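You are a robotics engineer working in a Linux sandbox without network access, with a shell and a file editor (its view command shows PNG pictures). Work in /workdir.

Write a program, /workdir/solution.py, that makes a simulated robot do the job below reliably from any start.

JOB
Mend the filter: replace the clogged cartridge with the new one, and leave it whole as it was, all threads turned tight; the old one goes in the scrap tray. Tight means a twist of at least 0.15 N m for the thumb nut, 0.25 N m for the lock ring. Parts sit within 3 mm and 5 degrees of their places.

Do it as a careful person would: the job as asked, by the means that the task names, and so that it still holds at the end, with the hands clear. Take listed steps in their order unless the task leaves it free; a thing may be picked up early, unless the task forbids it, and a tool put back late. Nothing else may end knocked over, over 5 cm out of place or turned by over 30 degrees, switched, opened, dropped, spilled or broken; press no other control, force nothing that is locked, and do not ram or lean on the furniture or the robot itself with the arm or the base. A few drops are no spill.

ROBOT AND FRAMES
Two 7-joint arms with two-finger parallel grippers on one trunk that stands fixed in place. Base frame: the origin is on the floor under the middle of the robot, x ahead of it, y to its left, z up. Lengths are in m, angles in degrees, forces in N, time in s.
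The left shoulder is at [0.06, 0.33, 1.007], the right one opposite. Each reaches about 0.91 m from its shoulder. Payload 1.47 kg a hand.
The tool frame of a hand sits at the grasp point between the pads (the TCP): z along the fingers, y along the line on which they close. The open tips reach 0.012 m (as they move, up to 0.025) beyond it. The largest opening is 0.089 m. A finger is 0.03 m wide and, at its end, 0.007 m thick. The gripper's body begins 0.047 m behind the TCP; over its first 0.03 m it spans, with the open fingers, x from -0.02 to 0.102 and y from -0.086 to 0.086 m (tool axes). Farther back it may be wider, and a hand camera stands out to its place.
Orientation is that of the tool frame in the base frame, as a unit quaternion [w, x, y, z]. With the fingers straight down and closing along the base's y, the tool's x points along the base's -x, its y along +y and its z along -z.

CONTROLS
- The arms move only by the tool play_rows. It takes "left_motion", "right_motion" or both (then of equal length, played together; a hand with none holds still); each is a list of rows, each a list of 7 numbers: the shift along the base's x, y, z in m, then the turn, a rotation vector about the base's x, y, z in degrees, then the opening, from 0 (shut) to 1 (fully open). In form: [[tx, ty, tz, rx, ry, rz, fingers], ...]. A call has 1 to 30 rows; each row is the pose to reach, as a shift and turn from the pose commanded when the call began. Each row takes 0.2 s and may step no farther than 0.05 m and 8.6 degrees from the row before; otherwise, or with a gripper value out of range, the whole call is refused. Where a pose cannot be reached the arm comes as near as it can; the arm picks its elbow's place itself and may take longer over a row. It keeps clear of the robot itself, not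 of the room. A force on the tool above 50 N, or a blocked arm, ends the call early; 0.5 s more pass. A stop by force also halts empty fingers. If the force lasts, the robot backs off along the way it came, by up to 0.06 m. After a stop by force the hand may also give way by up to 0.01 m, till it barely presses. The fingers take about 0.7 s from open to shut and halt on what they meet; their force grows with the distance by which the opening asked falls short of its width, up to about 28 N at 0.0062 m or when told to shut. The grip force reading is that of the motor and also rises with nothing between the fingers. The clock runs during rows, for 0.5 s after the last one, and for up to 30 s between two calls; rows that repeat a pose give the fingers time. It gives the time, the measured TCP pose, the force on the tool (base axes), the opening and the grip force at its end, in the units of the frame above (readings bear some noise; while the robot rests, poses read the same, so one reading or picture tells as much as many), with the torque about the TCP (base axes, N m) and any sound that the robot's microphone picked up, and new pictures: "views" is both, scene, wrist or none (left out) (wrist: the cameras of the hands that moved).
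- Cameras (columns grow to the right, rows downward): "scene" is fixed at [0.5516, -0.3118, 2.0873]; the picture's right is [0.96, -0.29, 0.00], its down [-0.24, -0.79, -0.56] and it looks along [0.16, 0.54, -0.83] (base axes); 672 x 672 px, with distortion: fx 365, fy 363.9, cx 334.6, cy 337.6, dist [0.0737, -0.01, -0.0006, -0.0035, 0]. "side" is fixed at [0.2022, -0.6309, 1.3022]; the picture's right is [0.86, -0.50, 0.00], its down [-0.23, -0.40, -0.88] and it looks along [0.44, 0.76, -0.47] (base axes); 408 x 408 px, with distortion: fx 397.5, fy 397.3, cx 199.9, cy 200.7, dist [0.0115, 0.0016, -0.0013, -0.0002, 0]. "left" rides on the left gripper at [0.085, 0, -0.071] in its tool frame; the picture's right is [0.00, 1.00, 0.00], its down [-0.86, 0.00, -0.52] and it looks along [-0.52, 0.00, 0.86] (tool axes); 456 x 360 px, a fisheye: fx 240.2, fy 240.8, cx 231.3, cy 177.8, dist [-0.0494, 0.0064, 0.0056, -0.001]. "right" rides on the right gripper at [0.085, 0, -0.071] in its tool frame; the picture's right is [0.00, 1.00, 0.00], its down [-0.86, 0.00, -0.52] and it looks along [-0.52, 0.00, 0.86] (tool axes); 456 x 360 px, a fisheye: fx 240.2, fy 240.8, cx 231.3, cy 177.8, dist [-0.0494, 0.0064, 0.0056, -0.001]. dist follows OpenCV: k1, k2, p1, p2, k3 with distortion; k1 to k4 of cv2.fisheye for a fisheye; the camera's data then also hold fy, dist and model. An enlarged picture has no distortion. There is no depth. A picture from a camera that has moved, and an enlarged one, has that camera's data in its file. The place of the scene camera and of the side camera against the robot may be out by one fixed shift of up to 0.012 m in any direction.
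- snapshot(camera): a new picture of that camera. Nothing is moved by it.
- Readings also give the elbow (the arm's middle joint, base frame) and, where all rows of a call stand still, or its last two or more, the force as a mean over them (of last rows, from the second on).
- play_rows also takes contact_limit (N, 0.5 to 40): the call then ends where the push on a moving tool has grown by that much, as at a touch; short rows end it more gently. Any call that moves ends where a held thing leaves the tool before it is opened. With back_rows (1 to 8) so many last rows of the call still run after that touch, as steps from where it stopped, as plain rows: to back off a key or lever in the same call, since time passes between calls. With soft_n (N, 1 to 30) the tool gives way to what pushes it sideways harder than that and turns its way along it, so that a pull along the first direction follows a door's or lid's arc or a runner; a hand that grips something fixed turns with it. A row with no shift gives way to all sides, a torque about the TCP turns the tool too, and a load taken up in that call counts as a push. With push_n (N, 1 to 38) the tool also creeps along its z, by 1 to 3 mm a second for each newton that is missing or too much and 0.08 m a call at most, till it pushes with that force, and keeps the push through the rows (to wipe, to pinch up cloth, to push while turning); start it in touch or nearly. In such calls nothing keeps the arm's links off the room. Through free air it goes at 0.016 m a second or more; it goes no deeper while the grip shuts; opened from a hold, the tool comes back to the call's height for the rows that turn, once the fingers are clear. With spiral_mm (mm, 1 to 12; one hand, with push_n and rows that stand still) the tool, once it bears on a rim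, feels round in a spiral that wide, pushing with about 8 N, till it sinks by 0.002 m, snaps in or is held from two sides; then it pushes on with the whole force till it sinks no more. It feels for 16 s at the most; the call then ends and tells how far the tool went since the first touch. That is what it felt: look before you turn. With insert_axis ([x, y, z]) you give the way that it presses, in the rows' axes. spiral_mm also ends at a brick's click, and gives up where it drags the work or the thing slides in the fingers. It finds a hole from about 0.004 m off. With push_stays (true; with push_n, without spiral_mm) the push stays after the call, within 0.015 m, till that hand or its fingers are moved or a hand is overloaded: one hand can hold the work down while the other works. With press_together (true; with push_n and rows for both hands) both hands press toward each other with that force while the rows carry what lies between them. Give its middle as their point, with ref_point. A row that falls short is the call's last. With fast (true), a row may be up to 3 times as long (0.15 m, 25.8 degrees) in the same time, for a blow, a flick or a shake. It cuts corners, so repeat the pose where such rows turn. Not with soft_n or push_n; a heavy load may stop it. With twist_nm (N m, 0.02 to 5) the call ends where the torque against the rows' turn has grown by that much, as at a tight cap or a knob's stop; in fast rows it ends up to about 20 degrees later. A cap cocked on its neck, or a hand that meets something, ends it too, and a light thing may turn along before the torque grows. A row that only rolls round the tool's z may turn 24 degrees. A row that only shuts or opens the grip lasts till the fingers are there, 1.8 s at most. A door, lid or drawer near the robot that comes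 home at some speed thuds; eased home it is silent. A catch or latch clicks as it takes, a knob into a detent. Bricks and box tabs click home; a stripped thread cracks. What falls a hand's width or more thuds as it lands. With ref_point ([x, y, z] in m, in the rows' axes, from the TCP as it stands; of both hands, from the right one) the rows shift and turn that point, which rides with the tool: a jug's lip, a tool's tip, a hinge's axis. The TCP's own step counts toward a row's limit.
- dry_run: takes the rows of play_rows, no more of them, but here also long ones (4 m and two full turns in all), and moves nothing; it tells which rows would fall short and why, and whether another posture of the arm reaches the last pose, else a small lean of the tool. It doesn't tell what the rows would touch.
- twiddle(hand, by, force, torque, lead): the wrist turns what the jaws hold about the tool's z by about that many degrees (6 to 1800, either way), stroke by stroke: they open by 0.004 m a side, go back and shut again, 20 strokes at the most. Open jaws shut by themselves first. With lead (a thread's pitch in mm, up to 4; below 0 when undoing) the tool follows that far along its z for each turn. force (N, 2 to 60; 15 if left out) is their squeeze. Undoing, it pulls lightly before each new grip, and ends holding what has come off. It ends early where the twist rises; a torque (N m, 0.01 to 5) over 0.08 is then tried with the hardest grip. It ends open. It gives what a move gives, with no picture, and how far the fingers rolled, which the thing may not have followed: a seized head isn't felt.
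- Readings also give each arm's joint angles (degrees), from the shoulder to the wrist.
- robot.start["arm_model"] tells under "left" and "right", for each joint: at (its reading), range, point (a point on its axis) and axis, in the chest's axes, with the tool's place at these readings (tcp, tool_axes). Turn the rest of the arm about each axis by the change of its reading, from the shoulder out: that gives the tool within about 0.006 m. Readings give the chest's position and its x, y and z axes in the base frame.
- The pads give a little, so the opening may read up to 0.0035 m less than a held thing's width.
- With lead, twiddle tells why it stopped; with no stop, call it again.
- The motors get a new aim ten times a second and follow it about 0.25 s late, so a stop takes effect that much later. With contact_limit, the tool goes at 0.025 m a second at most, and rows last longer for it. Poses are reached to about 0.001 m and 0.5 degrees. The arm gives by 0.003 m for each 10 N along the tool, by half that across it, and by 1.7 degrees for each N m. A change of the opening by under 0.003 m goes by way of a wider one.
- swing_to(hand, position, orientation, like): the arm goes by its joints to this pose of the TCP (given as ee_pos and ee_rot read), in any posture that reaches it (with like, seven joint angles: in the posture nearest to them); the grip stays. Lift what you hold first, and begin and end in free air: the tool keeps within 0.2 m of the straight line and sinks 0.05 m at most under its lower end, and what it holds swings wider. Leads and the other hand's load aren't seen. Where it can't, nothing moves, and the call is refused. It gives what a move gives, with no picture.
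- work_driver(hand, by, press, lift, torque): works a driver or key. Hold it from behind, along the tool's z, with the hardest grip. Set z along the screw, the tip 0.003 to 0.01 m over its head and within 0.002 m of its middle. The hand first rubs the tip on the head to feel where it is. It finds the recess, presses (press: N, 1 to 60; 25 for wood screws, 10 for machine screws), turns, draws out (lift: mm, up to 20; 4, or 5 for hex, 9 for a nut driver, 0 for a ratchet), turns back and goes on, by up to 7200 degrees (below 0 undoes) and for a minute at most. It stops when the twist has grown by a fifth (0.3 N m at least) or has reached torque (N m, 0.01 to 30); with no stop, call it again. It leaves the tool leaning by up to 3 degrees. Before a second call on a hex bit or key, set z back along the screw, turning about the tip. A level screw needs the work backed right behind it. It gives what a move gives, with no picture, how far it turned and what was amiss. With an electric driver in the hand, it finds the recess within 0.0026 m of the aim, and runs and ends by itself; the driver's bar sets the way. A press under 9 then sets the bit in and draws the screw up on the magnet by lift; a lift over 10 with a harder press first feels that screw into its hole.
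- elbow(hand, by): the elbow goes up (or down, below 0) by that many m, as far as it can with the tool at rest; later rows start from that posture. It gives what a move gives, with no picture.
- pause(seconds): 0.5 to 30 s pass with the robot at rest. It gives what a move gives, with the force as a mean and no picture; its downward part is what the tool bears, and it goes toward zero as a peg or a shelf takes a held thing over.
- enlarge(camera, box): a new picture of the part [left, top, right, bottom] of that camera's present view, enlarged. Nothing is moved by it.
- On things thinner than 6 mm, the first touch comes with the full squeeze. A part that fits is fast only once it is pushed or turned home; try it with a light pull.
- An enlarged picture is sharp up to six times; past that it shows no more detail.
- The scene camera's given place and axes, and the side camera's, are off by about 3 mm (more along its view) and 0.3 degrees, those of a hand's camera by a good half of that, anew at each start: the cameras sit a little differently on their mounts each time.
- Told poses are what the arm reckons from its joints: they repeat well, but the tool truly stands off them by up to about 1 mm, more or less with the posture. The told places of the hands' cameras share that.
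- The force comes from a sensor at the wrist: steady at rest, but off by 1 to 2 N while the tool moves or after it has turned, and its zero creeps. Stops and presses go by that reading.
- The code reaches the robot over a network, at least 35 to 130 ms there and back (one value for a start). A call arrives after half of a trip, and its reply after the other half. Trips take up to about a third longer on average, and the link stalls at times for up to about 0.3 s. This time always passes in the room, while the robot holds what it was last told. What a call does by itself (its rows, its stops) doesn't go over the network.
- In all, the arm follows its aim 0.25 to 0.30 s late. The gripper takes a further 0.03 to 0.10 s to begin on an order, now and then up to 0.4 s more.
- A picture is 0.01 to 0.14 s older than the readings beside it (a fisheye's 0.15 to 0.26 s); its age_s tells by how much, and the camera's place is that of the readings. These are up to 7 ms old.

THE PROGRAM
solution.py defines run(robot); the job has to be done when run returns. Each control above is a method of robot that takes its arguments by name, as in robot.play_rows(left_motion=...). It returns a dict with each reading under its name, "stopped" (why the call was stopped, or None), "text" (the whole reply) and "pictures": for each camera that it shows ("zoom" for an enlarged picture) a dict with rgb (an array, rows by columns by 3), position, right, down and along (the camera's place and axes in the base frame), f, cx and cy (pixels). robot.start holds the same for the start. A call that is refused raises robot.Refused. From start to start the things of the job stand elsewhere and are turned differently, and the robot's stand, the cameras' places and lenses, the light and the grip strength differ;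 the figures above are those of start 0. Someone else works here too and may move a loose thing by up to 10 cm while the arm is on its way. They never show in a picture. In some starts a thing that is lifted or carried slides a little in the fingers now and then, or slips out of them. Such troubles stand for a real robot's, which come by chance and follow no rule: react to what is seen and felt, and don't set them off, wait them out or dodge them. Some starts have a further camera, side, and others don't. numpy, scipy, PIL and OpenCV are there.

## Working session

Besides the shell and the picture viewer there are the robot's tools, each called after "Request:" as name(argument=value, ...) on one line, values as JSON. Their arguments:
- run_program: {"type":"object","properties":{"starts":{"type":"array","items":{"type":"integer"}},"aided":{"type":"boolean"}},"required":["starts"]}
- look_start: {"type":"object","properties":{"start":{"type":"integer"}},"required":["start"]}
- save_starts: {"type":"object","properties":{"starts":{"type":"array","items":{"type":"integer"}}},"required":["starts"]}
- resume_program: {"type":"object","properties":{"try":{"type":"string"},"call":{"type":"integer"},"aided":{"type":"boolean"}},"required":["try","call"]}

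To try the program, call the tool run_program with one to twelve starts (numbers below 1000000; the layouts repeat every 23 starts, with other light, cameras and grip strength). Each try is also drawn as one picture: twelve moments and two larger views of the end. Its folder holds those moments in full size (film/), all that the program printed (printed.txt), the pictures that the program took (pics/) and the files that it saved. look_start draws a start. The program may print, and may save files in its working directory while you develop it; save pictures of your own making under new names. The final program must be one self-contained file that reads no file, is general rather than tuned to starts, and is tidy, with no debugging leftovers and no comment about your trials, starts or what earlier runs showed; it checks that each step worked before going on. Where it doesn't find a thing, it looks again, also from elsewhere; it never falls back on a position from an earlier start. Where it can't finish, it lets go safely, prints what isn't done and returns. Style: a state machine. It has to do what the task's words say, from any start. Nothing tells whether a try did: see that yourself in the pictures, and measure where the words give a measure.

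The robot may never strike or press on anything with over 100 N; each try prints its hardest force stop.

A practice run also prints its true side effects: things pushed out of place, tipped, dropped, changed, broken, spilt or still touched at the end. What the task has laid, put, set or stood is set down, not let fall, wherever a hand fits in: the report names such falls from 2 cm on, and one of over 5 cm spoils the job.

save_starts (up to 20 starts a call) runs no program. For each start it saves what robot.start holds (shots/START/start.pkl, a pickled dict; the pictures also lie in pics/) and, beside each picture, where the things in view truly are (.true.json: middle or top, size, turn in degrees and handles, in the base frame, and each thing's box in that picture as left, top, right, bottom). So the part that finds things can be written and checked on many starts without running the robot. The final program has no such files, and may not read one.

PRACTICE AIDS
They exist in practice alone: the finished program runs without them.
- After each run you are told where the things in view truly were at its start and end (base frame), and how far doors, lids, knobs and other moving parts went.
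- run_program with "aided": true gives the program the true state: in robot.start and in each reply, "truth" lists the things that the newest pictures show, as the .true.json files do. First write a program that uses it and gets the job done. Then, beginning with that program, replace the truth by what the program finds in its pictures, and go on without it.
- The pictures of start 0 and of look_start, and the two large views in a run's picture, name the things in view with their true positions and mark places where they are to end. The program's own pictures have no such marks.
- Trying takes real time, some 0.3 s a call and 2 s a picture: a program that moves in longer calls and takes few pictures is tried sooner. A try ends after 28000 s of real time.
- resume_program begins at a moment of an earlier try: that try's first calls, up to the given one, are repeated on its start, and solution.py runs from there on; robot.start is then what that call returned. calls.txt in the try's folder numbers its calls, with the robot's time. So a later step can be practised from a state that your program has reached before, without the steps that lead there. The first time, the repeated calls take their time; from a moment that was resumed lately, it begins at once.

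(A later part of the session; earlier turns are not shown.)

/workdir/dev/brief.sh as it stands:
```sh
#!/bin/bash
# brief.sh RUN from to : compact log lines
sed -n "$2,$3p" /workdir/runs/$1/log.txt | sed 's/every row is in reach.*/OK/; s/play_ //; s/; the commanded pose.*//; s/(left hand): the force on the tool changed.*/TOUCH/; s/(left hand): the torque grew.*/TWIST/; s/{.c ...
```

Request:
run_program(starts=[15,16,17,18,19,20,49,53,55,51,47,57], aided=true)

```text
start 15: the program ran to its end; ended at 686 s after 372 calls; force stops 0; side effects: none; picture: runs/018_start15/film.png
truly, at the start (base frame, m): filter head middle [0.713, 0.19, 0.829], turned -99.0 degrees; new cartridge middle [0.693, 0.346, 0.785], turned 20.0 degrees; end disc middle [0.713, 0.19, 0.893], turned -99.0 degrees; filter dome middle [0.713, 0.19, 0.866], turned -99.0 degrees; thumb nut middle [0.713, 0.19, 0.904], turned -99.0 degrees; lock ring middle [0.713, 0.19, 0.81], turned -99.0 degrees; clogged cartridge middle [0.713, 0.19, 0.852], turned -99.0 degrees; filter scrap top [0.769, -0.046, 0.753], turned -89.0 degrees
truly, at the end (base frame, m): filter head middle [0.713, 0.189, 0.829], turned -98.0 degrees; new cartridge middle [0.714, 0.189, 0.852], turned 5.0 degrees; end disc middle [0.684, 0.292, 0.754], turned -105.0 degrees; filter dome middle [0.761, 0.44, 0.804], turned -77.0 degrees; thumb nut middle [0.68, 0.059, 0.755], turned 31.0 degrees; lock ring middle [0.761, 0.44, 0.758], turned -7.0 degrees; clogged cartridge middle [0.76, 0.34, 0.765], turned -18.0 degrees; filter scrap top [0.769, -0.046, 0.753], turned -89.0 degrees; filter board middle [0.766, 0.194, 0.744], turned -89.0 degrees
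injected ('scrap_old', 'move', 'scrap', 1, 0.25910104471278717)
SCRAP_OLD: the clogged cartridge slipped out
SCRAP_OLD: the left arm did not get there
SCRAP_OLD: the fingers missed the clogged cartridge
SCRAP_OLD: the fingers missed the clogged cartridge
SCRAP_OLD: the fingers missed the clogged cartridge
injected ('fit_disc', 'move', 'thread_on', 1, 0.5958092078813834)
FIT_DISC: the end disc slipped out
FIT_DISC: the fingers missed the end disc
FIT_DISC: the fingers missed the end disc
FIT_DISC: the fingers missed the end disc
FIT_DISC: the fingers missed the end disc
FIT_DISC: the fingers missed the end disc
FIT_DISC: the fingers missed the end disc
FIT_DISC: the fingers missed the end disc
FIT_DISC: the fingers missed the end disc
FIT_DISC: the fingers missed the end disc
Gave up at FIT_DISC. Not done: putting the clogged cartridge in the scrap tray; putting the end disc back; tightening the thumb nut; putting the dome back; tightening the lock ring
visits {'SCRAP_OLD': 6, 'FIT_DISC': 10} real 1242

start 16: the program ran to its end; ended at 1874 s after 916 calls; force stops 0; side effects: filter old on the floor; filter old was dropped, not set down; picture: runs/018_start16/film.png
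truly, at the start (base frame, m): filter head middle [0.645, 0.366, 0.829], turned -65.0 degrees; new cartridge middle [0.746, 0.223, 0.785], turned 6.0 degrees; end disc middle [0.645, 0.366, 0.893], turned -65.0 degrees; filter dome middle [0.645, 0.366, 0.866], turned -65.0 degrees; thumb nut middle [0.645, 0.366, 0.904], turned -65.0 degrees; lock ring middle [0.645, 0.366, 0.81], turned -65.0 degrees; clogged cartridge middle [0.645, 0.366, 0.852], turned -65.0 degrees; filter scrap top [0.681, 0.004, 0.753], turned -89.0 degrees; scrap tray middle [0.681, 0.004, 0.764], turned -89.0 degrees
truly, at the end (base frame, m): filter head middle [0.645, 0.368, 0.829], turned -66.0 degrees; new cartridge middle [0.645, 0.368, 0.852], turned 93.0 degrees; end disc middle [0.646, 0.368, 0.893], turned -69.0 degrees; filter dome middle [0.645, 0.368, 0.866], turned -68.0 degrees; thumb nut middle [0.645, 0.368, 0.904], turned 52.0 degrees; lock ring middle [0.645, 0.368, 0.81], turned -2.0 degrees; clogged cartridge middle [0.783, 0.126, 0.016], turned -39.0 degrees; filter scrap top [0.681, 0.004, 0.753], turned -89.0 degrees; filter board middle [0.675, 0.244, 0.744], turned -89.0 degrees; scrap tray middle [0.681, 0.004, 0.764], turned -89.0 degrees
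injected ('scrap_old', 'move', 'scrap', 1, 0.5150422615901347)
SCRAP_OLD: the clogged cartridge slipped out
SCRAP_OLD: the clogged cartridge keeps eluding the hand
SCRAP_OLD: the clogged cartridge cannot be reached
SCRAP_OLD: the clogged cartridge cannot be reached
SCRAP_OLD: the clogged cartridge keeps eluding the hand
injected ('fit_nut', 'move', 'lift', 1, 0.7005075777617609)
FIT_NUT: the thumb nut slipped out
injected ('fit_dome', 'move', 'lift', 1, 0.8462166138323233)
FIT_DOME: the dome slipped out
SCRAP_OLD: the clogged cartridge keeps eluding the hand
SCRAP_OLD: the clogged cartridge keeps eluding the hand
SCRAP_OLD: the clogged cartridge keeps eluding the hand
SCRAP_OLD: the clogged cartridge keeps eluding the hand
Gave up at SCRAP_OLD. Not done: putting the clogged cartridge in the scrap tray
visits {'SCRAP_OLD': 10, 'FIT_NUT': 2, 'FIT_DOME': 2} real 3941

start 17: the program ran to its end; ended at 443 s after 250 calls; force stops 0; side effects: none; picture: runs/018_start17/film.png
truly, at the start (base frame, m): filter head middle [0.68, 0.162, 0.829], turned -54.0 degrees; new cartridge middle [0.772, 0.351, 0.785], turned 3.0 degrees; end disc middle [0.68, 0.162, 0.893], turned -54.0 degrees; filter dome middle [0.68, 0.162, 0.866], turned -54.0 degrees; thumb nut middle [0.68, 0.162, 0.904], turned -54.0 degrees; lock ring middle [0.68, 0.162, 0.81], turned -54.0 degrees; clogged cartridge middle [0.68, 0.162, 0.852], turned -54.0 degrees; filter scrap top [0.681, -0.116, 0.753], turned -92.0 degrees
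truly, at the end (base frame, m): filter head middle [0.68, 0.162, 0.829], turned -54.0 degrees; new cartridge middle [0.772, 0.351, 0.785], turned 3.0 degrees; end disc middle [0.68, 0.162, 0.893], turned -54.0 degrees; filter dome middle [0.66, 0.32, 0.804], turned -40.0 degrees; thumb nut middle [0.642, 0.088, 0.755], turned 148.0 degrees; lock ring middle [0.66, 0.32, 0.758], turned 35.0 degrees; clogged cartridge middle [0.68, 0.162, 0.852], turned -54.0 degrees; filter scrap top [0.681, -0.116, 0.753], turned -92.0 degrees; filter board middle [0.691, 0.124, 0.744], turned -92.0 degrees; scrap tray middle [0.681, -0.116, 0.764], turned -92.0 degrees
injected ('park_nut', 'move', 'set_down', 1, 0.4796248677248681)
PARK_NUT: the thumb nut slipped out
PARK_NUT: the fingers missed the thumb nut
PARK_NUT: the fingers missed the thumb nut
PARK_NUT: the fingers missed the thumb nut
PARK_NUT: the fingers missed the thumb nut
PARK_NUT: the fingers missed the thumb nut
PARK_NUT: the fingers missed the thumb nut
PARK_NUT: the fingers missed the thumb nut
PARK_NUT: the fingers missed the thumb nut
PARK_NUT: the fingers missed the thumb nut
Gave up at PARK_NUT. Not done: putting the clogged cartridge in the scrap tray; fitting the new cartridge; putting the end disc back; tightening the thumb nut; putting the dome back; tightening the lock ring
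visits {'PARK_NUT': 10} real 866

start 18: the program ran to its end; ended at 575 s after 319 calls; force stops 0; side effects: none; picture: runs/018_start18/film.png
truly, at the start (base frame, m): filter head middle [0.704, 0.107, 0.829], turned -112.0 degrees; new cartridge middle [0.821, 0.248, 0.785], turned -165.0 degrees; end disc middle [0.704, 0.107, 0.893], turned -112.0 degrees; filter dome middle [0.704, 0.107, 0.866], turned -112.0 degrees; thumb nut middle [0.704, 0.107, 0.904], turned -112.0 degrees; lock ring middle [0.704, 0.107, 0.81], turned -112.0 degrees; clogged cartridge middle [0.704, 0.107, 0.852], turned -112.0 degrees; filter scrap top [0.644, -0.2, 0.753], turned -98.0 degrees
truly, at the end (base frame, m): filter head middle [0.705, 0.106, 0.829], turned -112.0 degrees; new cartridge middle [0.705, 0.106, 0.852], turned -178.0 degrees; end disc middle [0.525, 0.129, 0.745], turned 53.0 degrees; filter dome middle [0.672, 0.26, 0.804], turned 144.0 degrees; thumb nut middle [0.6, -0.02, 0.755], turned -11.0 degrees; lock ring middle [0.672, 0.26, 0.758], turned -120.0 degrees; clogged cartridge middle [0.647, -0.202, 0.789], turned -120.0 degrees; filter scrap top [0.645, -0.201, 0.753], turned -98.0 degrees; filter board middle [0.68, 0.037, 0.744], turned -98.0 degrees
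injected ('park_dome', 'move', 'set_down', 1, 0.40413559583996916)
PARK_DOME: the dome slipped out
injected ('fit_disc', 'move', 'thread_on', 1, 0.7765265203614944)
FIT_DISC: the end disc slipped out
FIT_DISC: the fingers missed the end disc
FIT_DISC: the end disc cannot be reached
FIT_DISC: the end disc cannot be reached
FIT_DISC: the end disc cannot be reached
FIT_DISC: the fingers missed the end disc
FIT_DISC: the end disc cannot be reached
FIT_DISC: the end disc cannot be reached
FIT_DISC: the end disc cannot be reached
FIT_DISC: the end disc cannot be reached
Gave up at FIT_DISC. Not done: putting the end disc back; tightening the thumb nut; putting the dome back; tightening the lock ring
visits {'PARK_DOME': 2, 'FIT_DISC': 10} real 1200

start 19: the program ran to its end; ended at 544 s after 313 calls; force stops 0; side effects: none; picture: runs/018_start19/film.png
truly, at the start (base frame, m): filter head middle [0.62, 0.157, 0.829], turned -104.0 degrees; new cartridge middle [0.747, 0.458, 0.785], turned -51.0 degrees; end disc middle [0.62, 0.157, 0.893], turned -104.0 degrees; filter dome middle [0.62, 0.157, 0.866], turned -104.0 degrees; thumb nut middle [0.62, 0.157, 0.904], turned -104.0 degrees; lock ring middle [0.62, 0.157, 0.81], turned -104.0 degrees; clogged cartridge middle [0.62, 0.157, 0.852], turned -104.0 degrees; filter scrap top [0.677, -0.075, 0.753], turned -87.0 degrees; filter board middle [0.665, 0.165, 0.744], turned -87.0 degrees
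truly, at the end (base frame, m): filter head middle [0.62, 0.157, 0.829], turned -104.0 degrees; new cartridge middle [0.747, 0.458, 0.785], turned -51.0 degrees; end disc middle [0.74, 0.2, 0.765], turned 9.0 degrees; filter dome middle [0.641, 0.32, 0.804], turned -88.0 degrees; thumb nut middle [0.581, 0.42, 0.755], turned 61.0 degrees; lock ring middle [0.642, 0.32, 0.758], turned -13.0 degrees; clogged cartridge middle [0.62, 0.157, 0.852], turned -104.0 degrees; filter scrap top [0.677, -0.075, 0.753], turned -87.0 degrees; filter board middle [0.665, 0.165, 0.744], turned -87.0 degrees; scrap tray middle [0.677, -0.075, 0.764], turned -87.0 degrees
injected ('park_disc', 'move', 'set_down', 1, 0.3937490130567639)
PARK_DISC: the end disc slipped out
Gave up at PARK_DISC. Not done: putting the clogged cartridge in the scrap tray; fitting the new cartridge; putting the end disc back; tightening the thumb nut; putting the dome back; tightening the lock ring
visits {'PARK_DISC': 10} real 1100

start 20: the program ran to its end; ended at 532 s after 289 calls; force stops 0; side effects: none; picture: runs/018_start20/film.png
truly, at the start (base frame, m): filter head middle [0.701, 0.183, 0.829], turned -109.0 degrees; new cartridge middle [0.775, 0.369, 0.785], turned -8.0 degrees; end disc middle [0.701, 0.183, 0.893], turned -109.0 degrees; filter dome middle [0.701, 0.183, 0.866], turned -109.0 degrees; thumb nut middle [0.701, 0.183, 0.904], turned -109.0 degrees; lock ring middle [0.701, 0.183, 0.81], turned -109.0 degrees; clogged cartridge middle [0.701, 0.183, 0.852], turned -109.0 degrees; filter scrap top [0.715, -0.17, 0.753], turned -91.0 degrees
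truly, at the end (base frame, m): filter head middle [0.703, 0.184, 0.829], turned -109.0 degrees; new cartridge middle [0.704, 0.184, 0.852], turned -24.0 degrees; end disc middle [0.703, 0.184, 0.893], turned -109.0 degrees; filter dome middle [0.679, 0.019, 0.804], turned -127.0 degrees; thumb nut middle [0.673, 0.234, 0.767], turned -31.0 degrees; lock ring middle [0.68, 0.018, 0.758], turned -48.0 degrees; clogged cartridge middle [0.717, -0.17, 0.789], turned -118.0 degrees; filter scrap top [0.715, -0.17, 0.753], turned -91.0 degrees; filter board middle [0.721, 0.07, 0.744], turned -91.0 degrees
injected ('park_dome', 'move', 'set_down', 1, 0.5961580496550035)
PARK_DOME: the dome slipped out
injected ('fit_nut', 'move', 'thread_on', 1, 0.6494390558540097)
FIT_NUT: the thumb nut slipped out
FIT_NUT: the fingers missed the thumb nut
FIT_NUT: the thumb nut cannot be reached
FIT_NUT: the thumb nut cannot be reached
FIT_NUT: the thumb nut cannot be reached
FIT_NUT: the thumb nut cannot be reached
FIT_NUT: the thumb nut cannot be reached
FIT_NUT: the thumb nut cannot be reached
FIT_NUT: the thumb nut cannot be reached
FIT_NUT: the thumb nut cannot be reached
Gave up at FIT_NUT. Not done: tightening the thumb nut; putting the dome back; tightening the lock ring
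visits {'PARK_DOME': 2, 'FIT_NUT': 10} real 1052

start 49: the program ran to its end; ended at 799 s after 413 calls; force stops 0; side effects: filter bowl on the floor; filter collar on the floor; picture: runs/018_start49/film.png
truly, at the start (base frame, m): filter head middle [0.723, 0.149, 0.829], turned -51.0 degrees; new cartridge middle [0.668, 0.277, 0.785], turned -175.0 degrees; end disc middle [0.723, 0.149, 0.893], turned -51.0 degrees; filter dome middle [0.723, 0.149, 0.866], turned -51.0 degrees; thumb nut middle [0.723, 0.149, 0.904], turned -51.0 degrees; lock ring middle [0.723, 0.149, 0.81], turned -51.0 degrees; clogged cartridge middle [0.723, 0.149, 0.852], turned -51.0 degrees; filter scrap top [0.707, -0.202, 0.753], turned -88.0 degrees
truly, at the end (base frame, m): filter head middle [0.724, 0.148, 0.829], turned -51.0 degrees; new cartridge middle [0.724, 0.148, 0.852], turned 174.0 degrees; end disc middle [0.723, 0.149, 0.893], turned -176.0 degrees; filter dome middle [0.239, 0.155, 0.026], turned 55.0 degrees; thumb nut middle [0.724, 0.148, 0.904], turned 170.0 degrees; lock ring middle [0.209, 0.179, 0.029], turned 48.0 degrees; clogged cartridge middle [0.708, -0.204, 0.789], turned -61.0 degrees; filter scrap top [0.708, -0.203, 0.753], turned -88.0 degrees; filter board middle [0.699, 0.037, 0.744], turned -88.0 degrees
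injected ('park_disc', 'move', 'set_down', 1, 0.513820169606831)
PARK_DISC: the end disc slipped out
injected ('fit_disc', 'move', 'thread_on', 1, 0.9118512465457889)
FIT_DISC: the end disc slipped out
FIT_DISC: the fingers missed the end disc
injected ('fit_dome', 'move', 'thread_on', 1, 0.8170702605730835)
FIT_DOME: the dome slipped out
FIT_DOME: the dome cannot be reached
FIT_DOME: the dome cannot be reached
FIT_DOME: the dome cannot be reached
FIT_DOME: the dome cannot be reached
FIT_DOME: the dome cannot be reached
FIT_DOME: the dome cannot be reached
FIT_DOME: the dome cannot be reached
FIT_DOME: the dome cannot be reached
FIT_DOME: the dome cannot be reached
Gave up at FIT_DOME. Not done: putting the dome back; tightening the lock ring
visits {'PARK_DISC': 2, 'FIT_DISC': 4, 'FIT_DOME': 10} real 1628

start 53: the program ran to its end; ended at 688 s after 366 calls; force stops 0; side effects: none; picture: runs/018_start53/film.png
truly, at the start (base frame, m): filter head middle [0.682, 0.116, 0.829], turned -113.0 degrees; new cartridge middle [0.824, 0.217, 0.785], turned -139.0 degrees; end disc middle [0.682, 0.116, 0.893], turned -113.0 degrees; filter dome middle [0.682, 0.116, 0.866], turned -113.0 degrees; thumb nut middle [0.682, 0.116, 0.904], turned -113.0 degrees; lock ring middle [0.682, 0.116, 0.81], turned -113.0 degrees; clogged cartridge middle [0.682, 0.116, 0.852], turned -113.0 degrees; filter scrap top [0.723, -0.16, 0.753], turned -86.0 degrees
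truly, at the end (base frame, m): filter head middle [0.682, 0.116, 0.829], turned -113.0 degrees; new cartridge middle [0.682, 0.116, 0.852], turned -149.0 degrees; end disc middle [0.76, 0.36, 0.754], turned -151.0 degrees; filter dome middle [0.671, 0.28, 0.804], turned -162.0 degrees; thumb nut middle [0.62, 0.0, 0.755], turned -8.0 degrees; lock ring middle [0.671, 0.28, 0.758], turned -73.0 degrees; clogged cartridge middle [0.726, -0.162, 0.789], turned -116.0 degrees; filter scrap top [0.723, -0.16, 0.753], turned -86.0 degrees; filter board middle [0.707, 0.079, 0.744], turned -86.0 degrees
injected ('park_dome', 'move', 'set_down', 1, 0.4944518573966762)
PARK_DOME: the dome slipped out
FIT_DISC: the fingers missed the end disc
Gave up at FIT_DISC. Not done: putting the end disc back; tightening the thumb nut; putting the dome back; tightening the lock ring
visits {'PARK_DOME': 3, 'FIT_DISC': 10} real 1309

start 55: the program ran to its end; ended at 747 s after 411 calls; force stops 0; side effects: none; picture: runs/018_start55/film.png
truly, at the start (base frame, m): filter head middle [0.705, 0.248, 0.829], turned -106.0 degrees; new cartridge middle [0.598, 0.39, 0.785], turned -157.0 degrees; end disc middle [0.705, 0.248, 0.893], turned -106.0 degrees; filter dome middle [0.705, 0.248, 0.866], turned -106.0 degrees; thumb nut middle [0.705, 0.248, 0.904], turned -106.0 degrees; lock ring middle [0.705, 0.248, 0.81], turned -106.0 degrees; clogged cartridge middle [0.705, 0.248, 0.852], turned -106.0 degrees; filter scrap top [0.683, 0.036, 0.753], turned -89.0 degrees
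truly, at the end (base frame, m): filter head middle [0.707, 0.248, 0.829], turned -106.0 degrees; new cartridge middle [0.707, 0.247, 0.852], turned 178.0 degrees; end disc middle [0.708, 0.248, 0.893], turned 81.0 degrees; filter dome middle [0.699, 0.46, 0.804], turned -91.0 degrees; thumb nut middle [0.708, 0.248, 0.904], turned 151.0 degrees; lock ring middle [0.699, 0.46, 0.758], turned -65.0 degrees; clogged cartridge middle [0.687, 0.035, 0.789], turned -125.0 degrees; filter scrap top [0.684, 0.036, 0.753], turned -89.0 degrees
injected ('park_dome', 'move', 'set_down', 1, 0.6497942378013841)
PARK_DOME: the dome slipped out
injected ('fit_disc', 'move', 'lift', 1, 0.587691539598014)
FIT_DISC: the end disc slipped out
injected ('fit_nut', 'move', 'thread_on', 1, 0.6685845106497434)
FIT_NUT: the thumb nut slipped out
The thumb nut does not get tight; it is put on anew.
FIT_NUT: the left arm did not get there
FIT_NUT: the left arm did not get there
FIT_NUT: the fingers missed the thumb nut
FIT_NUT: the thumb nut is nowhere to be seen
FIT_NUT: the thumb nut is nowhere to be seen
FIT_NUT: the thumb nut is nowhere to be seen
FIT_NUT: the thumb nut is nowhere to be seen
FIT_NUT: the thumb nut is nowhere to be seen
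Gave up at FIT_NUT. Not done: tightening the thumb nut; putting the dome back; tightening the lock ring
visits {'PARK_DOME': 2, 'FIT_DISC': 2, 'FIT_NUT': 10} real 1495

start 51: the program ran to its end; ended at 1066 s after 528 calls; force stops 0; side effects: filter old was dropped, not set down; picture: runs/018_start51/film.png
truly, at the start (base frame, m): filter head middle [0.702, 0.219, 0.829], turned -87.0 degrees; new cartridge middle [0.671, 0.366, 0.785], turned 106.0 degrees; end disc middle [0.702, 0.219, 0.893], turned -87.0 degrees; filter dome middle [0.702, 0.219, 0.866], turned -87.0 degrees; thumb nut middle [0.702, 0.219, 0.904], turned -87.0 degrees; lock ring middle [0.702, 0.219, 0.81], turned -87.0 degrees; clogged cartridge middle [0.702, 0.219, 0.852], turned -87.0 degrees; filter scrap top [0.722, -0.082, 0.753], turned -84.0 degrees; scrap tray middle [0.722, -0.082, 0.764], turned -84.0 degrees
truly, at the end (base frame, m): filter head middle [0.702, 0.22, 0.829], turned -87.0 degrees; new cartridge middle [0.703, 0.22, 0.852], turned 101.0 degrees; end disc middle [0.702, 0.22, 0.893], turned -87.0 degrees; filter dome middle [0.702, 0.22, 0.866], turned -21.0 degrees; thumb nut middle [0.702, 0.22, 0.904], turned 131.0 degrees; lock ring middle [0.702, 0.22, 0.81], turned 57.0 degrees; clogged cartridge middle [0.7, -0.19, 0.762], turned 11.0 degrees; filter scrap top [0.722, -0.079, 0.753], turned -85.0 degrees; filter board middle [0.696, 0.157, 0.744], turned -84.0 degrees
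injected ('scrap_old', 'move', 'set_down', 1, 0.5473119036038224)
SCRAP_OLD: the clogged cartridge slipped out
SCRAP_OLD: the clogged cartridge cannot be reached
SCRAP_OLD: the clogged cartridge cannot be reached
SCRAP_OLD: the clogged cartridge cannot be reached
SCRAP_OLD: the clogged cartridge cannot be reached
injected ('fit_new', 'move', 'lift', 1, 0.8945113943126661)
FIT_NEW: the new cartridge slipped out
injected ('fit_dome', 'move', 'thread_on', 1, 0.32313329984934547)
FIT_DOME: the dome slipped out
FIT_DOME: the dome cannot be reached
SCRAP_OLD: the clogged cartridge cannot be reached
SCRAP_OLD: the clogged cartridge cannot be reached
SCRAP_OLD: the clogged cartridge cannot be reached
SCRAP_OLD: the clogged cartridge cannot be reached
Gave up at SCRAP_OLD. Not done: putting the clogged cartridge in the scrap tray
visits {'SCRAP_OLD': 10, 'FIT_NEW': 3, 'FIT_NUT': 2, 'FIT_DOME': 4} real 2272

start 47: the program ran to its end; ended at 456 s after 250 calls; force stops 0; side effects: none; picture: runs/018_start47/film.png
truly, at the start (base frame, m): filter head middle [0.651, 0.323, 0.829], turned -87.0 degrees; new cartridge middle [0.655, 0.164, 0.785], turned -111.0 degrees; end disc middle [0.651, 0.323, 0.893], turned -87.0 degrees; filter dome middle [0.651, 0.323, 0.866], turned -87.0 degrees; thumb nut middle [0.651, 0.323, 0.904], turned -87.0 degrees; lock ring middle [0.651, 0.323, 0.81], turned -87.0 degrees; clogged cartridge middle [0.651, 0.323, 0.852], turned -87.0 degrees; filter scrap top [0.647, -0.049, 0.753], turned -93.0 degrees; scrap tray middle [0.647, -0.049, 0.764], turned -93.0 degrees; filter board middle [0.66, 0.191, 0.744], turned -93.0 degrees
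truly, at the end (base frame, m): filter head middle [0.652, 0.324, 0.829], turned -87.0 degrees; new cartridge middle [0.655, 0.164, 0.785], turned -111.0 degrees; end disc middle [0.652, 0.324, 0.893], turned -87.0 degrees; filter dome middle [0.741, 0.44, 0.804], turned -77.0 degrees; thumb nut middle [0.601, 0.423, 0.755], turned 140.0 degrees; lock ring middle [0.741, 0.44, 0.758], turned -7.0 degrees; clogged cartridge middle [0.652, 0.324, 0.852], turned -87.0 degrees; filter scrap top [0.647, -0.049, 0.753], turned -93.0 degrees; filter board middle [0.66, 0.191, 0.744], turned -93.0 degrees
injected ('park_nut', 'move', 'set_down', 1, 0.45019926608653604)
PARK_NUT: the thumb nut slipped out
PARK_NUT: the fingers missed the thumb nut
PARK_NUT: the fingers missed the thumb nut
PARK_NUT: the fingers missed the thumb nut
PARK_NUT: the fingers missed the thumb nut
PARK_NUT: the fingers missed the thumb nut
PARK_NUT: the fingers missed the thumb nut
PARK_NUT: the fingers missed the thumb nut
PARK_NUT: the fingers missed the thumb nut
PARK_NUT: the fingers missed the thumb nut
Gave up at PARK_NUT. Not done: putting the clogged cartridge in the scrap tray; fitting the new cartridge; putting the end disc back; tightening the thumb nut; putting the dome back; tightening the lock ring
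visits {'PARK_NUT': 10} real 867

start 57: the program ran to its end; ended at 620 s after 322 calls; force stops 0; side effects: none; picture: runs/018_start57/film.png
truly, at the start (base frame, m): filter head middle [0.671, 0.224, 0.829], turned -113.0 degrees; new cartridge middle [0.706, 0.029, 0.785], turned -53.0 degrees; end disc middle [0.671, 0.224, 0.893], turned -113.0 degrees; filter dome middle [0.671, 0.224, 0.866], turned -113.0 degrees; thumb nut middle [0.671, 0.224, 0.904], turned -113.0 degrees; lock ring middle [0.671, 0.224, 0.81], turned -113.0 degrees; clogged cartridge middle [0.671, 0.224, 0.852], turned -113.0 degrees; filter scrap top [0.664, -0.12, 0.753], turned -95.0 degrees; scrap tray middle [0.664, -0.12, 0.764], turned -95.0 degrees
truly, at the end (base frame, m): filter head middle [0.673, 0.224, 0.829], turned -113.0 degrees; new cartridge middle [0.705, 0.031, 0.785], turned -58.0 degrees; end disc middle [0.62, 0.379, 0.754], turned -53.0 degrees; filter dome middle [0.75, 0.359, 0.804], turned -6.0 degrees; thumb nut middle [0.6, 0.08, 0.755], turned -47.0 degrees; lock ring middle [0.75, 0.359, 0.758], turned 82.0 degrees; clogged cartridge middle [0.719, 0.079, 0.785], turned -128.0 degrees; filter scrap top [0.665, -0.12, 0.753], turned -95.0 degrees; filter board middle [0.688, 0.119, 0.744], turned -95.0 degrees; scrap tray middle [0.665, -0.12, 0.764], turned -95.0 degrees
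injected ('park_dome', 'move', 'set_down', 1, 0.2631942598568581)
PARK_DOME: the dome slipped out
injected ('fit_new', 'move', 'lift', 1, 0.9401564523548851)
FIT_NEW: the new cartridge slipped out
FIT_NEW: the fingers missed the new cartridge
FIT_NEW: the fingers missed the new cartridge
FIT_NEW: the fingers missed the new cartridge
FIT_NEW: the fingers missed the new cartridge
FIT_NEW: the fingers missed the new cartridge
FIT_NEW: the fingers missed the new cartridge
FIT_NEW: the fingers missed the new cartridge
FIT_NEW: the fingers missed the new cartridge
Gave up at FIT_NEW. Not done: fitting the new cartridge; putting the end disc back; tightening the thumb nut; putting the dome back; tightening the lock ring
visits {'PARK_DOME': 3, 'FIT_NEW': 10} real 1235
```

```bash
cd /workdir; for s in 15 17 47 57; do echo "## $s"; grep -n "=====\|!!!!!\|INJECTED" runs/018_start$s/log.txt | tail -32 | head -12; done
```

```text
## 15
193:!!!!! scrap_old Setback the clogged cartridge slipped out
196:===== scrap_old t 330.0 call 168
213:!!!!! scrap_old Setback the left arm did not get there
223:===== scrap_old t 374.2 call 190
230:!!!!! scrap_old Setback the fingers missed the clogged cartridge
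232:===== scrap_old t 382.0 call 196
254:!!!!! scrap_old Setback the fingers missed the clogged cartridge
256:===== scrap_old t 419.7 call 211
278:!!!!! scrap_old Setback the fingers missed the clogged cartridge
280:===== scrap_old t 451.6 call 226
281:===== fit_new t 451.6 call 226
308:===== fit_disc t 490.8 call 247
## 17
1:===== survey t 0 call 0
11:===== calibrate t 8.0 call 7
37:===== undo_ring t 33.4 call 21
91:===== park_dome t 148.7 call 74
107:===== undo_nut t 172.5 call 87
154:===== park_nut t 264.0 call 132
158:      INJECTED DROP ('park_nut', 'move', 'set_down', 1, 0.4796248677248681)
160:!!!!! park_nut Setback the thumb nut slipped out
163:===== park_nut t 277.7 call 141
177:!!!!! park_nut Setback the fingers missed the thumb nut
179:===== park_nut t 295.5 call 153
193:!!!!! park_nut Setback the fingers missed the thumb nut
## 47
1:===== survey t 0 call 0
11:===== calibrate t 8.2 call 7
37:===== undo_ring t 33.4 call 21
91:===== park_dome t 155.1 call 74
107:===== undo_nut t 178.9 call 87
154:===== park_nut t 271.3 call 132
158:      INJECTED DROP ('park_nut', 'move', 'set_down', 1, 0.45019926608653604)
160:!!!!! park_nut Setback the thumb nut slipped out
163:===== park_nut t 284.6 call 141
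177:!!!!! park_nut Setback the fingers missed the thumb nut
179:===== park_nut t 302.9 call 153
193:!!!!! park_nut Setback the fingers missed the thumb nut
## 57
1:===== survey t 0 call 0
11:===== calibrate t 8.8 call 7
37:===== undo_ring t 34.4 call 21
91:===== park_dome t 147.2 call 74
101:      INJECTED DROP ('park_dome', 'move', 'set_down', 1, 0.2631942598568581)
103:!!!!! park_dome Setback the dome slipped out
106:===== park_dome t 168.2 call 88
137:===== park_dome t 233.1 call 110
154:===== undo_nut t 260.3 call 124
201:===== park_nut t 352.1 call 169
212:===== park_disc t 370.4 call 178
228:===== scrap_old t 394.0 call 191
```

```bash
cd /workdir && W=200 dev/brief.sh 018_start17 154 193; echo; W=200 dev/brief.sh 018_start47 160 178
```

```text
===== park_nut t 264.0 call 132
133 feel<lift<take_off<park_nut t=265.6 p=[0.6796,0.1621,0.9487] h=119.7 a=90.3 F=[0.0,0.2,-0.1] Tz=0.0 w=0.0244
134 move<lift<take_off<park_nut t=266.8 p=[0.68,0.1627,0.9666] h=119.8 a=89.9 F=[-0.2,-0.1,-0.2] Tz=0.0 w=0.0244
135 dry_r reaches<choose<park<take_off OK
      INJECTED DROP ('park_nut','move','set_down',1,0.4796248677248681)
139 pause move<set_down<park<take_off t=275.3 p=[0.6356,0.0722,0.9671] h=11.4 a=90.0 F=[-0.2,0.0,0.4] Tz=-0.01 w=0.0
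!!!!! park_nut Setback the thumb nut slipped out
140 set_opening<release<clear_hand<attempt t=276.7 p=[0.6356,0.0722,0.9671] h=11.4 a=90.0 F=[-0.2,-0.3,0.2] Tz=-0.01 w=0.04
141 move<clear_hand<attempt t=277.7 p=[0.6356,0.0723,0.9671] h=11.4 a=90.0 F=[-0.3,0.0,-0.1] Tz=-0.01 w=0.04
===== park_nut t 277.7 call 141
142 move<withdraw<overview<search t=279.9 p=[0.5167,0.1257,1.0297] h=11.4 a=90.0 F=[-0.1,-0.1,0.0] Tz=-0.02 w=0.04
143 swing swing<overview<search<pick t=281.1 p=[0.5299,0.1802,1.1201] h=-0.1 a=60.0 F=[-0.4,0.4,0.1] Tz=-0.03 w=0.04
144 snaps snapshot<overview<search<pick 
145 enlar look<search<pick<take_off 
      FIT#13 thumb nut c=[0.6411 0.0879 0.7554] tilt=0 hd=0 score=0.77 moved=3.4 true=[0.642,0.088,0.755] tilt 0 err=[-0.9 -0.1  0.4] 0.5s
146 dry_r reaches<choose<pick<take_off OK
147 move<pick<take_off<park_nut t=286.2 p=[0.641,0.0881,0.8422] h=22.4 a=90.0 F=[-0.2,0.0,0.1] Tz=-0.02 w=0.04
148 enlar look<sight<pick<take_off 
      FIT#14 thumb nut c=[0.6416 0.0879 0.7554] tilt=0 hd=0 score=0.77 moved=0.5 true=[0.642,0.088,0.755] tilt 0 err=[-0.4 -0.1  0.4] 0.1s
149 move<pick<take_off<park_nut t=287.3 p=[0.6409,0.0879,0.8428] h=22.3 a=89.9 F=[-0.1,0.0,-0.1] Tz=-0.02 w=0.04
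150 feel<take<pick<take_off t=290.5 p=[0.6414,0.0876,0.7878] h=22.3 a=89.9 F=[0.3,-0.1,0.0] Tz=0.0 w=0.04
151 set_opening<shut_on<take<pick t=291.7 p=[0.6413,0.0876,0.7878] h=22.3 a=89.9 F=[0.0,0.2,-0.1] Tz=0.0 w=0.0
152 set_opening<take<pick<take_off t=292.9 p=[0.6414,0.0876,0.7878] h=22.3 a=89.9 F=[0.0,0.1,-0.1] Tz=0.0 w=0.04
!!!!! park_nut Setback the fingers missed the thumb nut
153 move<clear_hand<attempt t=295.5 p=[0.6416,0.088,0.9602] h=22.3 a=89.9 F=[0.2,0.2,-0.2] Tz=-0.01 w=0.04
===== park_nut t 295.5 call 153
154 move<withdraw<overview<search t=297.7 p=[0.5216,0.1374,1.0299] h=22.3 a=89.9 F=[0.1,-0.4,0.2] Tz=0.0 w=0.04
155 swing swing<overview<search<pick t=299.0 p=[0.5303,0.1795,1.1197] h=0.0 a=60.2 F=[0.2,0.6,0.0] Tz=-0.04 w=0.04
156 snaps snapshot<overview<search<pick 
157 enlar look<search<pick<take_off 
      FIT#15 thumb nut c=[0.6411 0.0878 0.7554] tilt=0 hd=0 score=0.73 moved=1.7 true=[0.642,0.088,0.755] tilt 0 err=[-0.9 -0.2  0.4] 0.6s
158 dry_r reaches<choose<pick<take_off OK
159 move<pick<take_off<park_nut t=304.2 p=[0.6411,0.0883,0.8422] h=22.3 a=89.8 F=[-0.1,-0.1,0.2] Tz=-0.01 w=0.04
160 enlar look<sight<pick<take_off 
      FIT#16 thumb nut c=[0.6418 0.088  0.7554] tilt=0 hd=0 score=0.77 moved=0.7 true=[0.642,0.088,0.755] tilt 0 err=[-0.2 -0.   0.4] 0.1s
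161 move<pick<take_off<park_nut t=305.4 p=[0.6416,0.0878,0.843] h=22.3 a=89.9 F=[0.1,0.0,-0.1] Tz=0.0 w=0.04
162 feel<take<pick<take_off t=308.6 p=[0.6419,0.0879,0.7882] h=22.3 a=89.9 F=[0.1,0.2,0.0] Tz=0.0 w=0.04
163 set_opening<shut_on<take<pick t=309.6 p=[0.6418,0.0879,0.7881] h=22.1 a=89.9 F=[0.2,-0.2,-0.1] Tz=0.0 w=0.0
164 set_opening<take<pick<take_off t=310.8 p=[0.6418,0.0879,0.7881] h=22.1 a=89.9 F=[-0.1,0.0,0.0] Tz=0.0 w=0.04
!!!!! park_nut Setback the fingers missed the thumb nut

!!!!! park_nut Setback the thumb nut slipped out
140 set_opening<release<clear_hand<attempt t=283.6 p=[0.5937,0.4342,0.9655] h=36.6 a=89.9 F=[-0.2,-0.4,-0.2] Tz=0.0 w=0.04
141 move<clear_hand<attempt t=284.6 p=[0.5937,0.4342,0.9655] h=36.6 a=89.9 F=[-0.3,-0.3,-0.2] Tz=0.0 w=0.04
===== park_nut t 284.6 call 141
142 move<withdraw<overview<search t=286.4 p=[0.5502,0.426,1.0309] h=36.6 a=89.9 F=[-0.4,-0.5,0.1] Tz=0.0 w=0.04
143 swing swing<overview<search<pick t=287.8 p=[0.5301,0.1805,1.1203] h=-0.1 a=59.8 F=[-0.2,-0.5,-0.4] Tz=0.03 w=0.04
144 snaps snapshot<overview<search<pick 
145 enlar look<search<pick<take_off 
      FIT#13 thumb nut c=[0.5999 0.4221 0.7549] tilt=0 hd=0 score=0.78 moved=6.6 true=[0.601,0.423,0.755] tilt 0 err=[-1.1 -0.9 -0.1] 0.7s
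146 dry_r reaches<choose<pick<take_off OK
147 move<pick<take_off<park_nut t=293.3 p=[0.5999,0.4224,0.8423] h=-20.1 a=90.1 F=[-0.2,-0.1,-0.3] Tz=0.0 w=0.04
148 enlar look<sight<pick<take_off 
      FIT#14 thumb nut c=[0.6004 0.4227 0.7549] tilt=0 hd=0 score=0.77 moved=0.8 true=[0.601,0.423,0.755] tilt 0 err=[-0.6 -0.3 -0.1] 0.1s
149 move<pick<take_off<park_nut t=294.5 p=[0.6011,0.4224,0.8421] h=-20.1 a=90.1 F=[-0.3,-0.4,-0.4] Tz=0.0 w=0.04
150 feel<take<pick<take_off t=297.8 p=[0.6002,0.4222,0.7885] h=-20.1 a=90.1 F=[0.1,0.4,0.3] Tz=0.0 w=0.04 stopped in row 13 TOUCH
151 set_opening<shut_on<take<pick t=299.0 p=[0.6001,0.422,0.7885] h=-20.1 a=90.1 F=[0.0,0.0,0.2] Tz=0.0 w=0.0
152 set_opening<take<pick<take_off t=300.2 p=[0.6001,0.422,0.7886] h=-20.1 a=90.1 F=[0.0,0.1,0.5] Tz=0.0 w=0.04
!!!!! park_nut Setback the fingers missed the thumb nut
153 move<clear_hand<attempt t=302.9 p=[0.5998,0.4221,0.9594] h=-20.1 a=90.1 F=[0.0,0.1,-0.2] Tz=0.0 w=0.04
```

```bash
cd /workdir && n=$(grep -n "===== fit_disc" runs/018_start53/log.txt | head -1 | cut -d: -f1); W=190 dev/brief.sh 018_start53 $n $((n+62))
```

```text
===== fit_disc t 457.9 call 226
227 dry_r reaches<choose<pick<thread_on OK
228 set_opening<pick<thread_on<put_on t=459.2 p=[0.6821,0.1156,0.959] h=-19.0 a=89.9 F=[0.1,-0.1,-0.1] Tz=-0.01 w=0.0492
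229 move<pick<thread_on<put_on t=463.1 p=[0.6011,0.3598,0.8302] h=-11.9 a=89.9 F=[0.4,0.4,0.1] Tz=-0.01 w=0.0492
230 enlar look<sight<pick<thread_on 
      FIT#28 end disc c=[0.6002 0.3597 0.754 ] tilt=0 hd=0 score=0.66 moved=0.3 true=[0.6,0.36,0.754] tilt 0 err=[ 0.2 -0.3 -0. ] 0.1s
231 move<pick<thread_on<put_on t=464.5 p=[0.601,0.3599,0.8305] h=-11.9 a=89.9 F=[0.2,0.2,0.2] Tz=-0.02 w=0.0492
232 feel<take<pick<thread_on t=467.8 p=[0.6005,0.3595,0.7754] h=-11.9 a=89.9 F=[-0.3,-0.2,-0.1] Tz=0.01 w=0.0492
233 set_opening<shut_on<take<pick t=469.0 p=[0.6005,0.3595,0.7755] h=-11.9 a=89.9 F=[-0.2,-0.3,0.0] Tz=0.01 w=0.0
234 set_opening<take<pick<thread_on t=470.7 p=[0.6005,0.3595,0.7755] h=-11.9 a=89.9 F=[-0.2,-0.2,-0.2] Tz=0.01 w=0.05
!!!!! fit_disc Setback the fingers missed the end disc
235 move<clear_hand<attempt t=473.6 p=[0.6005,0.3595,0.9595] h=-11.9 a=89.9 F=[-0.2,0.0,0.0] Tz=0.01 w=0.05
===== fit_disc t 473.6 call 235
236 move<withdraw<overview<search t=475.4 p=[0.5593,0.3572,1.0304] h=-11.9 a=90.0 F=[-0.2,0.0,-0.2] Tz=0.01 w=0.05
237 swing swing<overview<search<pick t=477.3 p=[0.53,0.1801,1.12] h=0.0 a=60.2 F=[-0.1,-0.2,0.0] Tz=0.03 w=0.05
238 snaps snapshot<overview<search<pick 
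239 enlar look<search<pick<thread_on 
      FIT#29 end disc c=[0.5999 0.2957 0.754 ] tilt=0 hd=0 score=0.68 moved=4.1 true=[0.6,0.295,0.754] tilt 0 err=[-0.1  0.7 -0. ] 0.6s
240 dry_r reaches<choose<pick<thread_on OK
241 move<pick<thread_on<put_on t=482.6 p=[0.5989,0.296,0.8345] h=-3.6 a=59.9 F=[0.1,0.1,-0.2] Tz=0.0 w=0.05
242 enlar look<sight<pick<thread_on 
      FIT#30 end disc c=[0.5998 0.2956 0.754 ] tilt=0 hd=0 score=0.66 moved=0.2 true=[0.6,0.295,0.754] tilt 0 err=[-0.2  0.6 -0. ] 0.1s
243 move<pick<thread_on<put_on t=483.9 p=[0.5989,0.2959,0.8349] h=-3.6 a=59.9 F=[-0.1,-0.2,-0.2] Tz=0.02 w=0.05
244 feel<take<pick<thread_on t=487.3 p=[0.5987,0.2955,0.7795] h=-3.6 a=59.9 F=[-0.2,-0.5,0.1] Tz=0.05 w=0.05
245 set_opening<shut_on<take<pick t=489.3 p=[0.5989,0.2956,0.7795] h=-3.6 a=59.9 F=[0.2,-0.4,-0.1] Tz=0.04 w=0.0336
246 feel<lift<thread_on<put_on t=491.0 p=[0.5992,0.2952,0.7952] h=-3.6 a=59.9 F=[-0.2,0.1,-0.2] Tz=-0.01 w=0.0336
247 move<lift<thread_on<put_on t=494.1 p=[0.5993,0.2957,0.9702] h=-3.6 a=59.9 F=[-0.3,0.1,-0.3] Tz=-0.01 w=0.0336
248 dry_r reaches<choose<park<put_on OK
249 move<set_down<park<put_on t=500.5 p=[0.7792,0.3398,0.809] h=-44.1 a=60.0 F=[-0.2,0.0,-0.2] Tz=0.01 w=0.0336
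250 feel<set_down<park<put_on t=503.8 p=[0.7797,0.3408,0.7792] h=-44.1 a=60.0 F=[0.3,0.2,0.1] Tz=-0.01 w=0.0336 stopped in row 13 TOUCH
251 set_opening<release<set_down<park t=504.9 p=[0.7796,0.3408,0.7791] h=-44.1 a=60.0 F=[0.1,0.0,-0.2] Tz=-0.01 w=0.0496
252 move<set_down<park<put_on t=506.4 p=[0.7792,0.3408,0.8342] h=-44.1 a=60.0 F=[0.1,0.0,0.0] Tz=-0.01 w=0.0496
253 enlar look<sight<set_down<park 
      FIT#31 end disc c=[0.7812 0.3399 0.754 ] tilt=0 hd=0 score=0.66 moved=1.2 true=[0.78,0.34,0.754] tilt 0 err=[ 1.2 -0.1 -0. ] 0.1s
===== fit_disc t 506.4 call 253
254 dry_r reaches<choose<pick<thread_on OK
255 move<pick<thread_on<put_on t=510.7 p=[0.7852,0.3385,0.8333] h=-14.5 a=75.0 F=[0.1,-0.2,-0.1] Tz=0.02 w=0.0496
256 enlar look<sight<pick<thread_on 
      FIT#32 end disc c=[0.7806 0.3388 0.754 ] tilt=0 hd=0 score=0.66 moved=1.2 true=[0.78,0.34,0.754] tilt 0 err=[ 0.6 -1.2 -0. ] 0.1s
257 move<pick<thread_on<put_on t=512.0 p=[0.7848,0.3376,0.8334] h=-14.5 a=75.0 F=[0.1,-0.1,0.1] Tz=0.01 w=0.0496
258 feel<take<pick<thread_on t=515.3 p=[0.7849,0.3377,0.7785] h=-14.5 a=75.0 F=[0.0,-0.4,-0.3] Tz=0.01 w=0.0496
259 set_opening<shut_on<take<pick t=516.4 p=[0.7849,0.3376,0.7785] h=-14.5 a=75.0 F=[0.0,-0.2,-0.2] Tz=0.0 w=0.0328
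260 feel<lift<thread_on<put_on t=518.0 p=[0.785,0.3378,0.7932] h=-14.5 a=75.0 F=[0.0,0.0,0.0] Tz=0.0 w=0.0328
261 move<lift<thread_on<put_on t=521.1 p=[0.785,0.3379,0.9684] h=-14.5 a=75.0 F=[-0.2,-0.1,-0.1] Tz=0.01 w=0.0328
262 dry_r reaches<choose<park<put_on OK
263 move<set_down<park<put_on t=525.9 p=[0.7627,0.357,0.8085] h=-42.6 a=74.9 F=[-0.1,0.1,0.2] Tz=0.01 w=0.0328
264 feel<set_down<park<put_on t=529.1 p=[0.7636,0.3568,0.7783] h=-42.7 a=74.9 F=[0.0,0.0,0.1] Tz=-0.01 w=0.0328 stopped in row 13 TOUCH
265 set_opening<release<set_down<park t=530.2 p=[0.7635,0.3569,0.7782] h=-42.6 a=74.9 F=[0.2,0.1,-0.1] Tz=-0.01 w=0.0496
266 move<set_down<park<put_on t=531.6 p=[0.7632,0.3577,0.8338] h=-42.6 a=74.9 F=[-0.1,0.0,-0.5] Tz=-0.01 w=0.0496
267 enlar look<sight<set_down<park 
      FIT#33 end disc c=[0.76   0.3599 0.754 ] tilt=0 hd=0 score=0.66 moved=0.1 true=[0.76,0.36,0.754] tilt 0 err=[-0.  -0.1 -0. ] 0.1s
===== fit_disc t 531.6 call 267
268 dry_r reaches<choose<pick<thread_on OK
269 move<pick<thread_on<put_on t=533.1 p=[0.7631,0.3575,0.8336] h=-42.6 a=74.9 F=[0.1,0.1,-0.5] Tz=-0.01 w=0.0496
270 enlar look<sight<pick<thread_on 
      FIT#34 end disc c=[0.7606 0.36   0.754 ] tilt=0 hd=0 score=0.68 moved=0.7 true=[0.76,0.36,0.754] tilt 0 err=[ 0.6 -0.  -0. ] 0.1s
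271 move<pick<thread_on<put_on t=534.4 p=[0.7641,0.3571,0.8334] h=-42.6 a=74.9 F=[-0.1,0.1,-0.2] Tz=0.0 w=0.0496
272 feel<take<pick<thread_on t=537.7 p=[0.764,0.357,0.7782] h=-42.6 a=74.9 F=[0.2,-0.3,0.0] Tz=0.0 w=0.0496
273 set_opening<shut_on<take<pick t=539.0 p=[0.7639,0.3571,0.7782] h=-42.6 a=74.9 F=[0.0,-0.3,0.0] Tz=0.0 w=0.0324
274 feel<lift<thread_on<put_on t=540.7 p=[0.7639,0.3576,0.7935] h=-42.7 a=74.9 F=[-0.1,0.2,-0.4] Tz=-0.01 w=0.0324
275 move<lift<thread_on<put_on t=543.7 p=[0.7634,0.3572,0.9685] h=-42.6 a=75.2 F=[0.2,0.2,0.0] Tz=-0.01 w=0.0324
276 dry_r reaches<choose<park<put_on OK
277 move<set_down<park<put_on t=547.5 p=[0.7632,0.3569,0.8078] h=-42.6 a=75.2 F=[-0.1,0.3,0.0] Tz=0.0 w=0.0324
```

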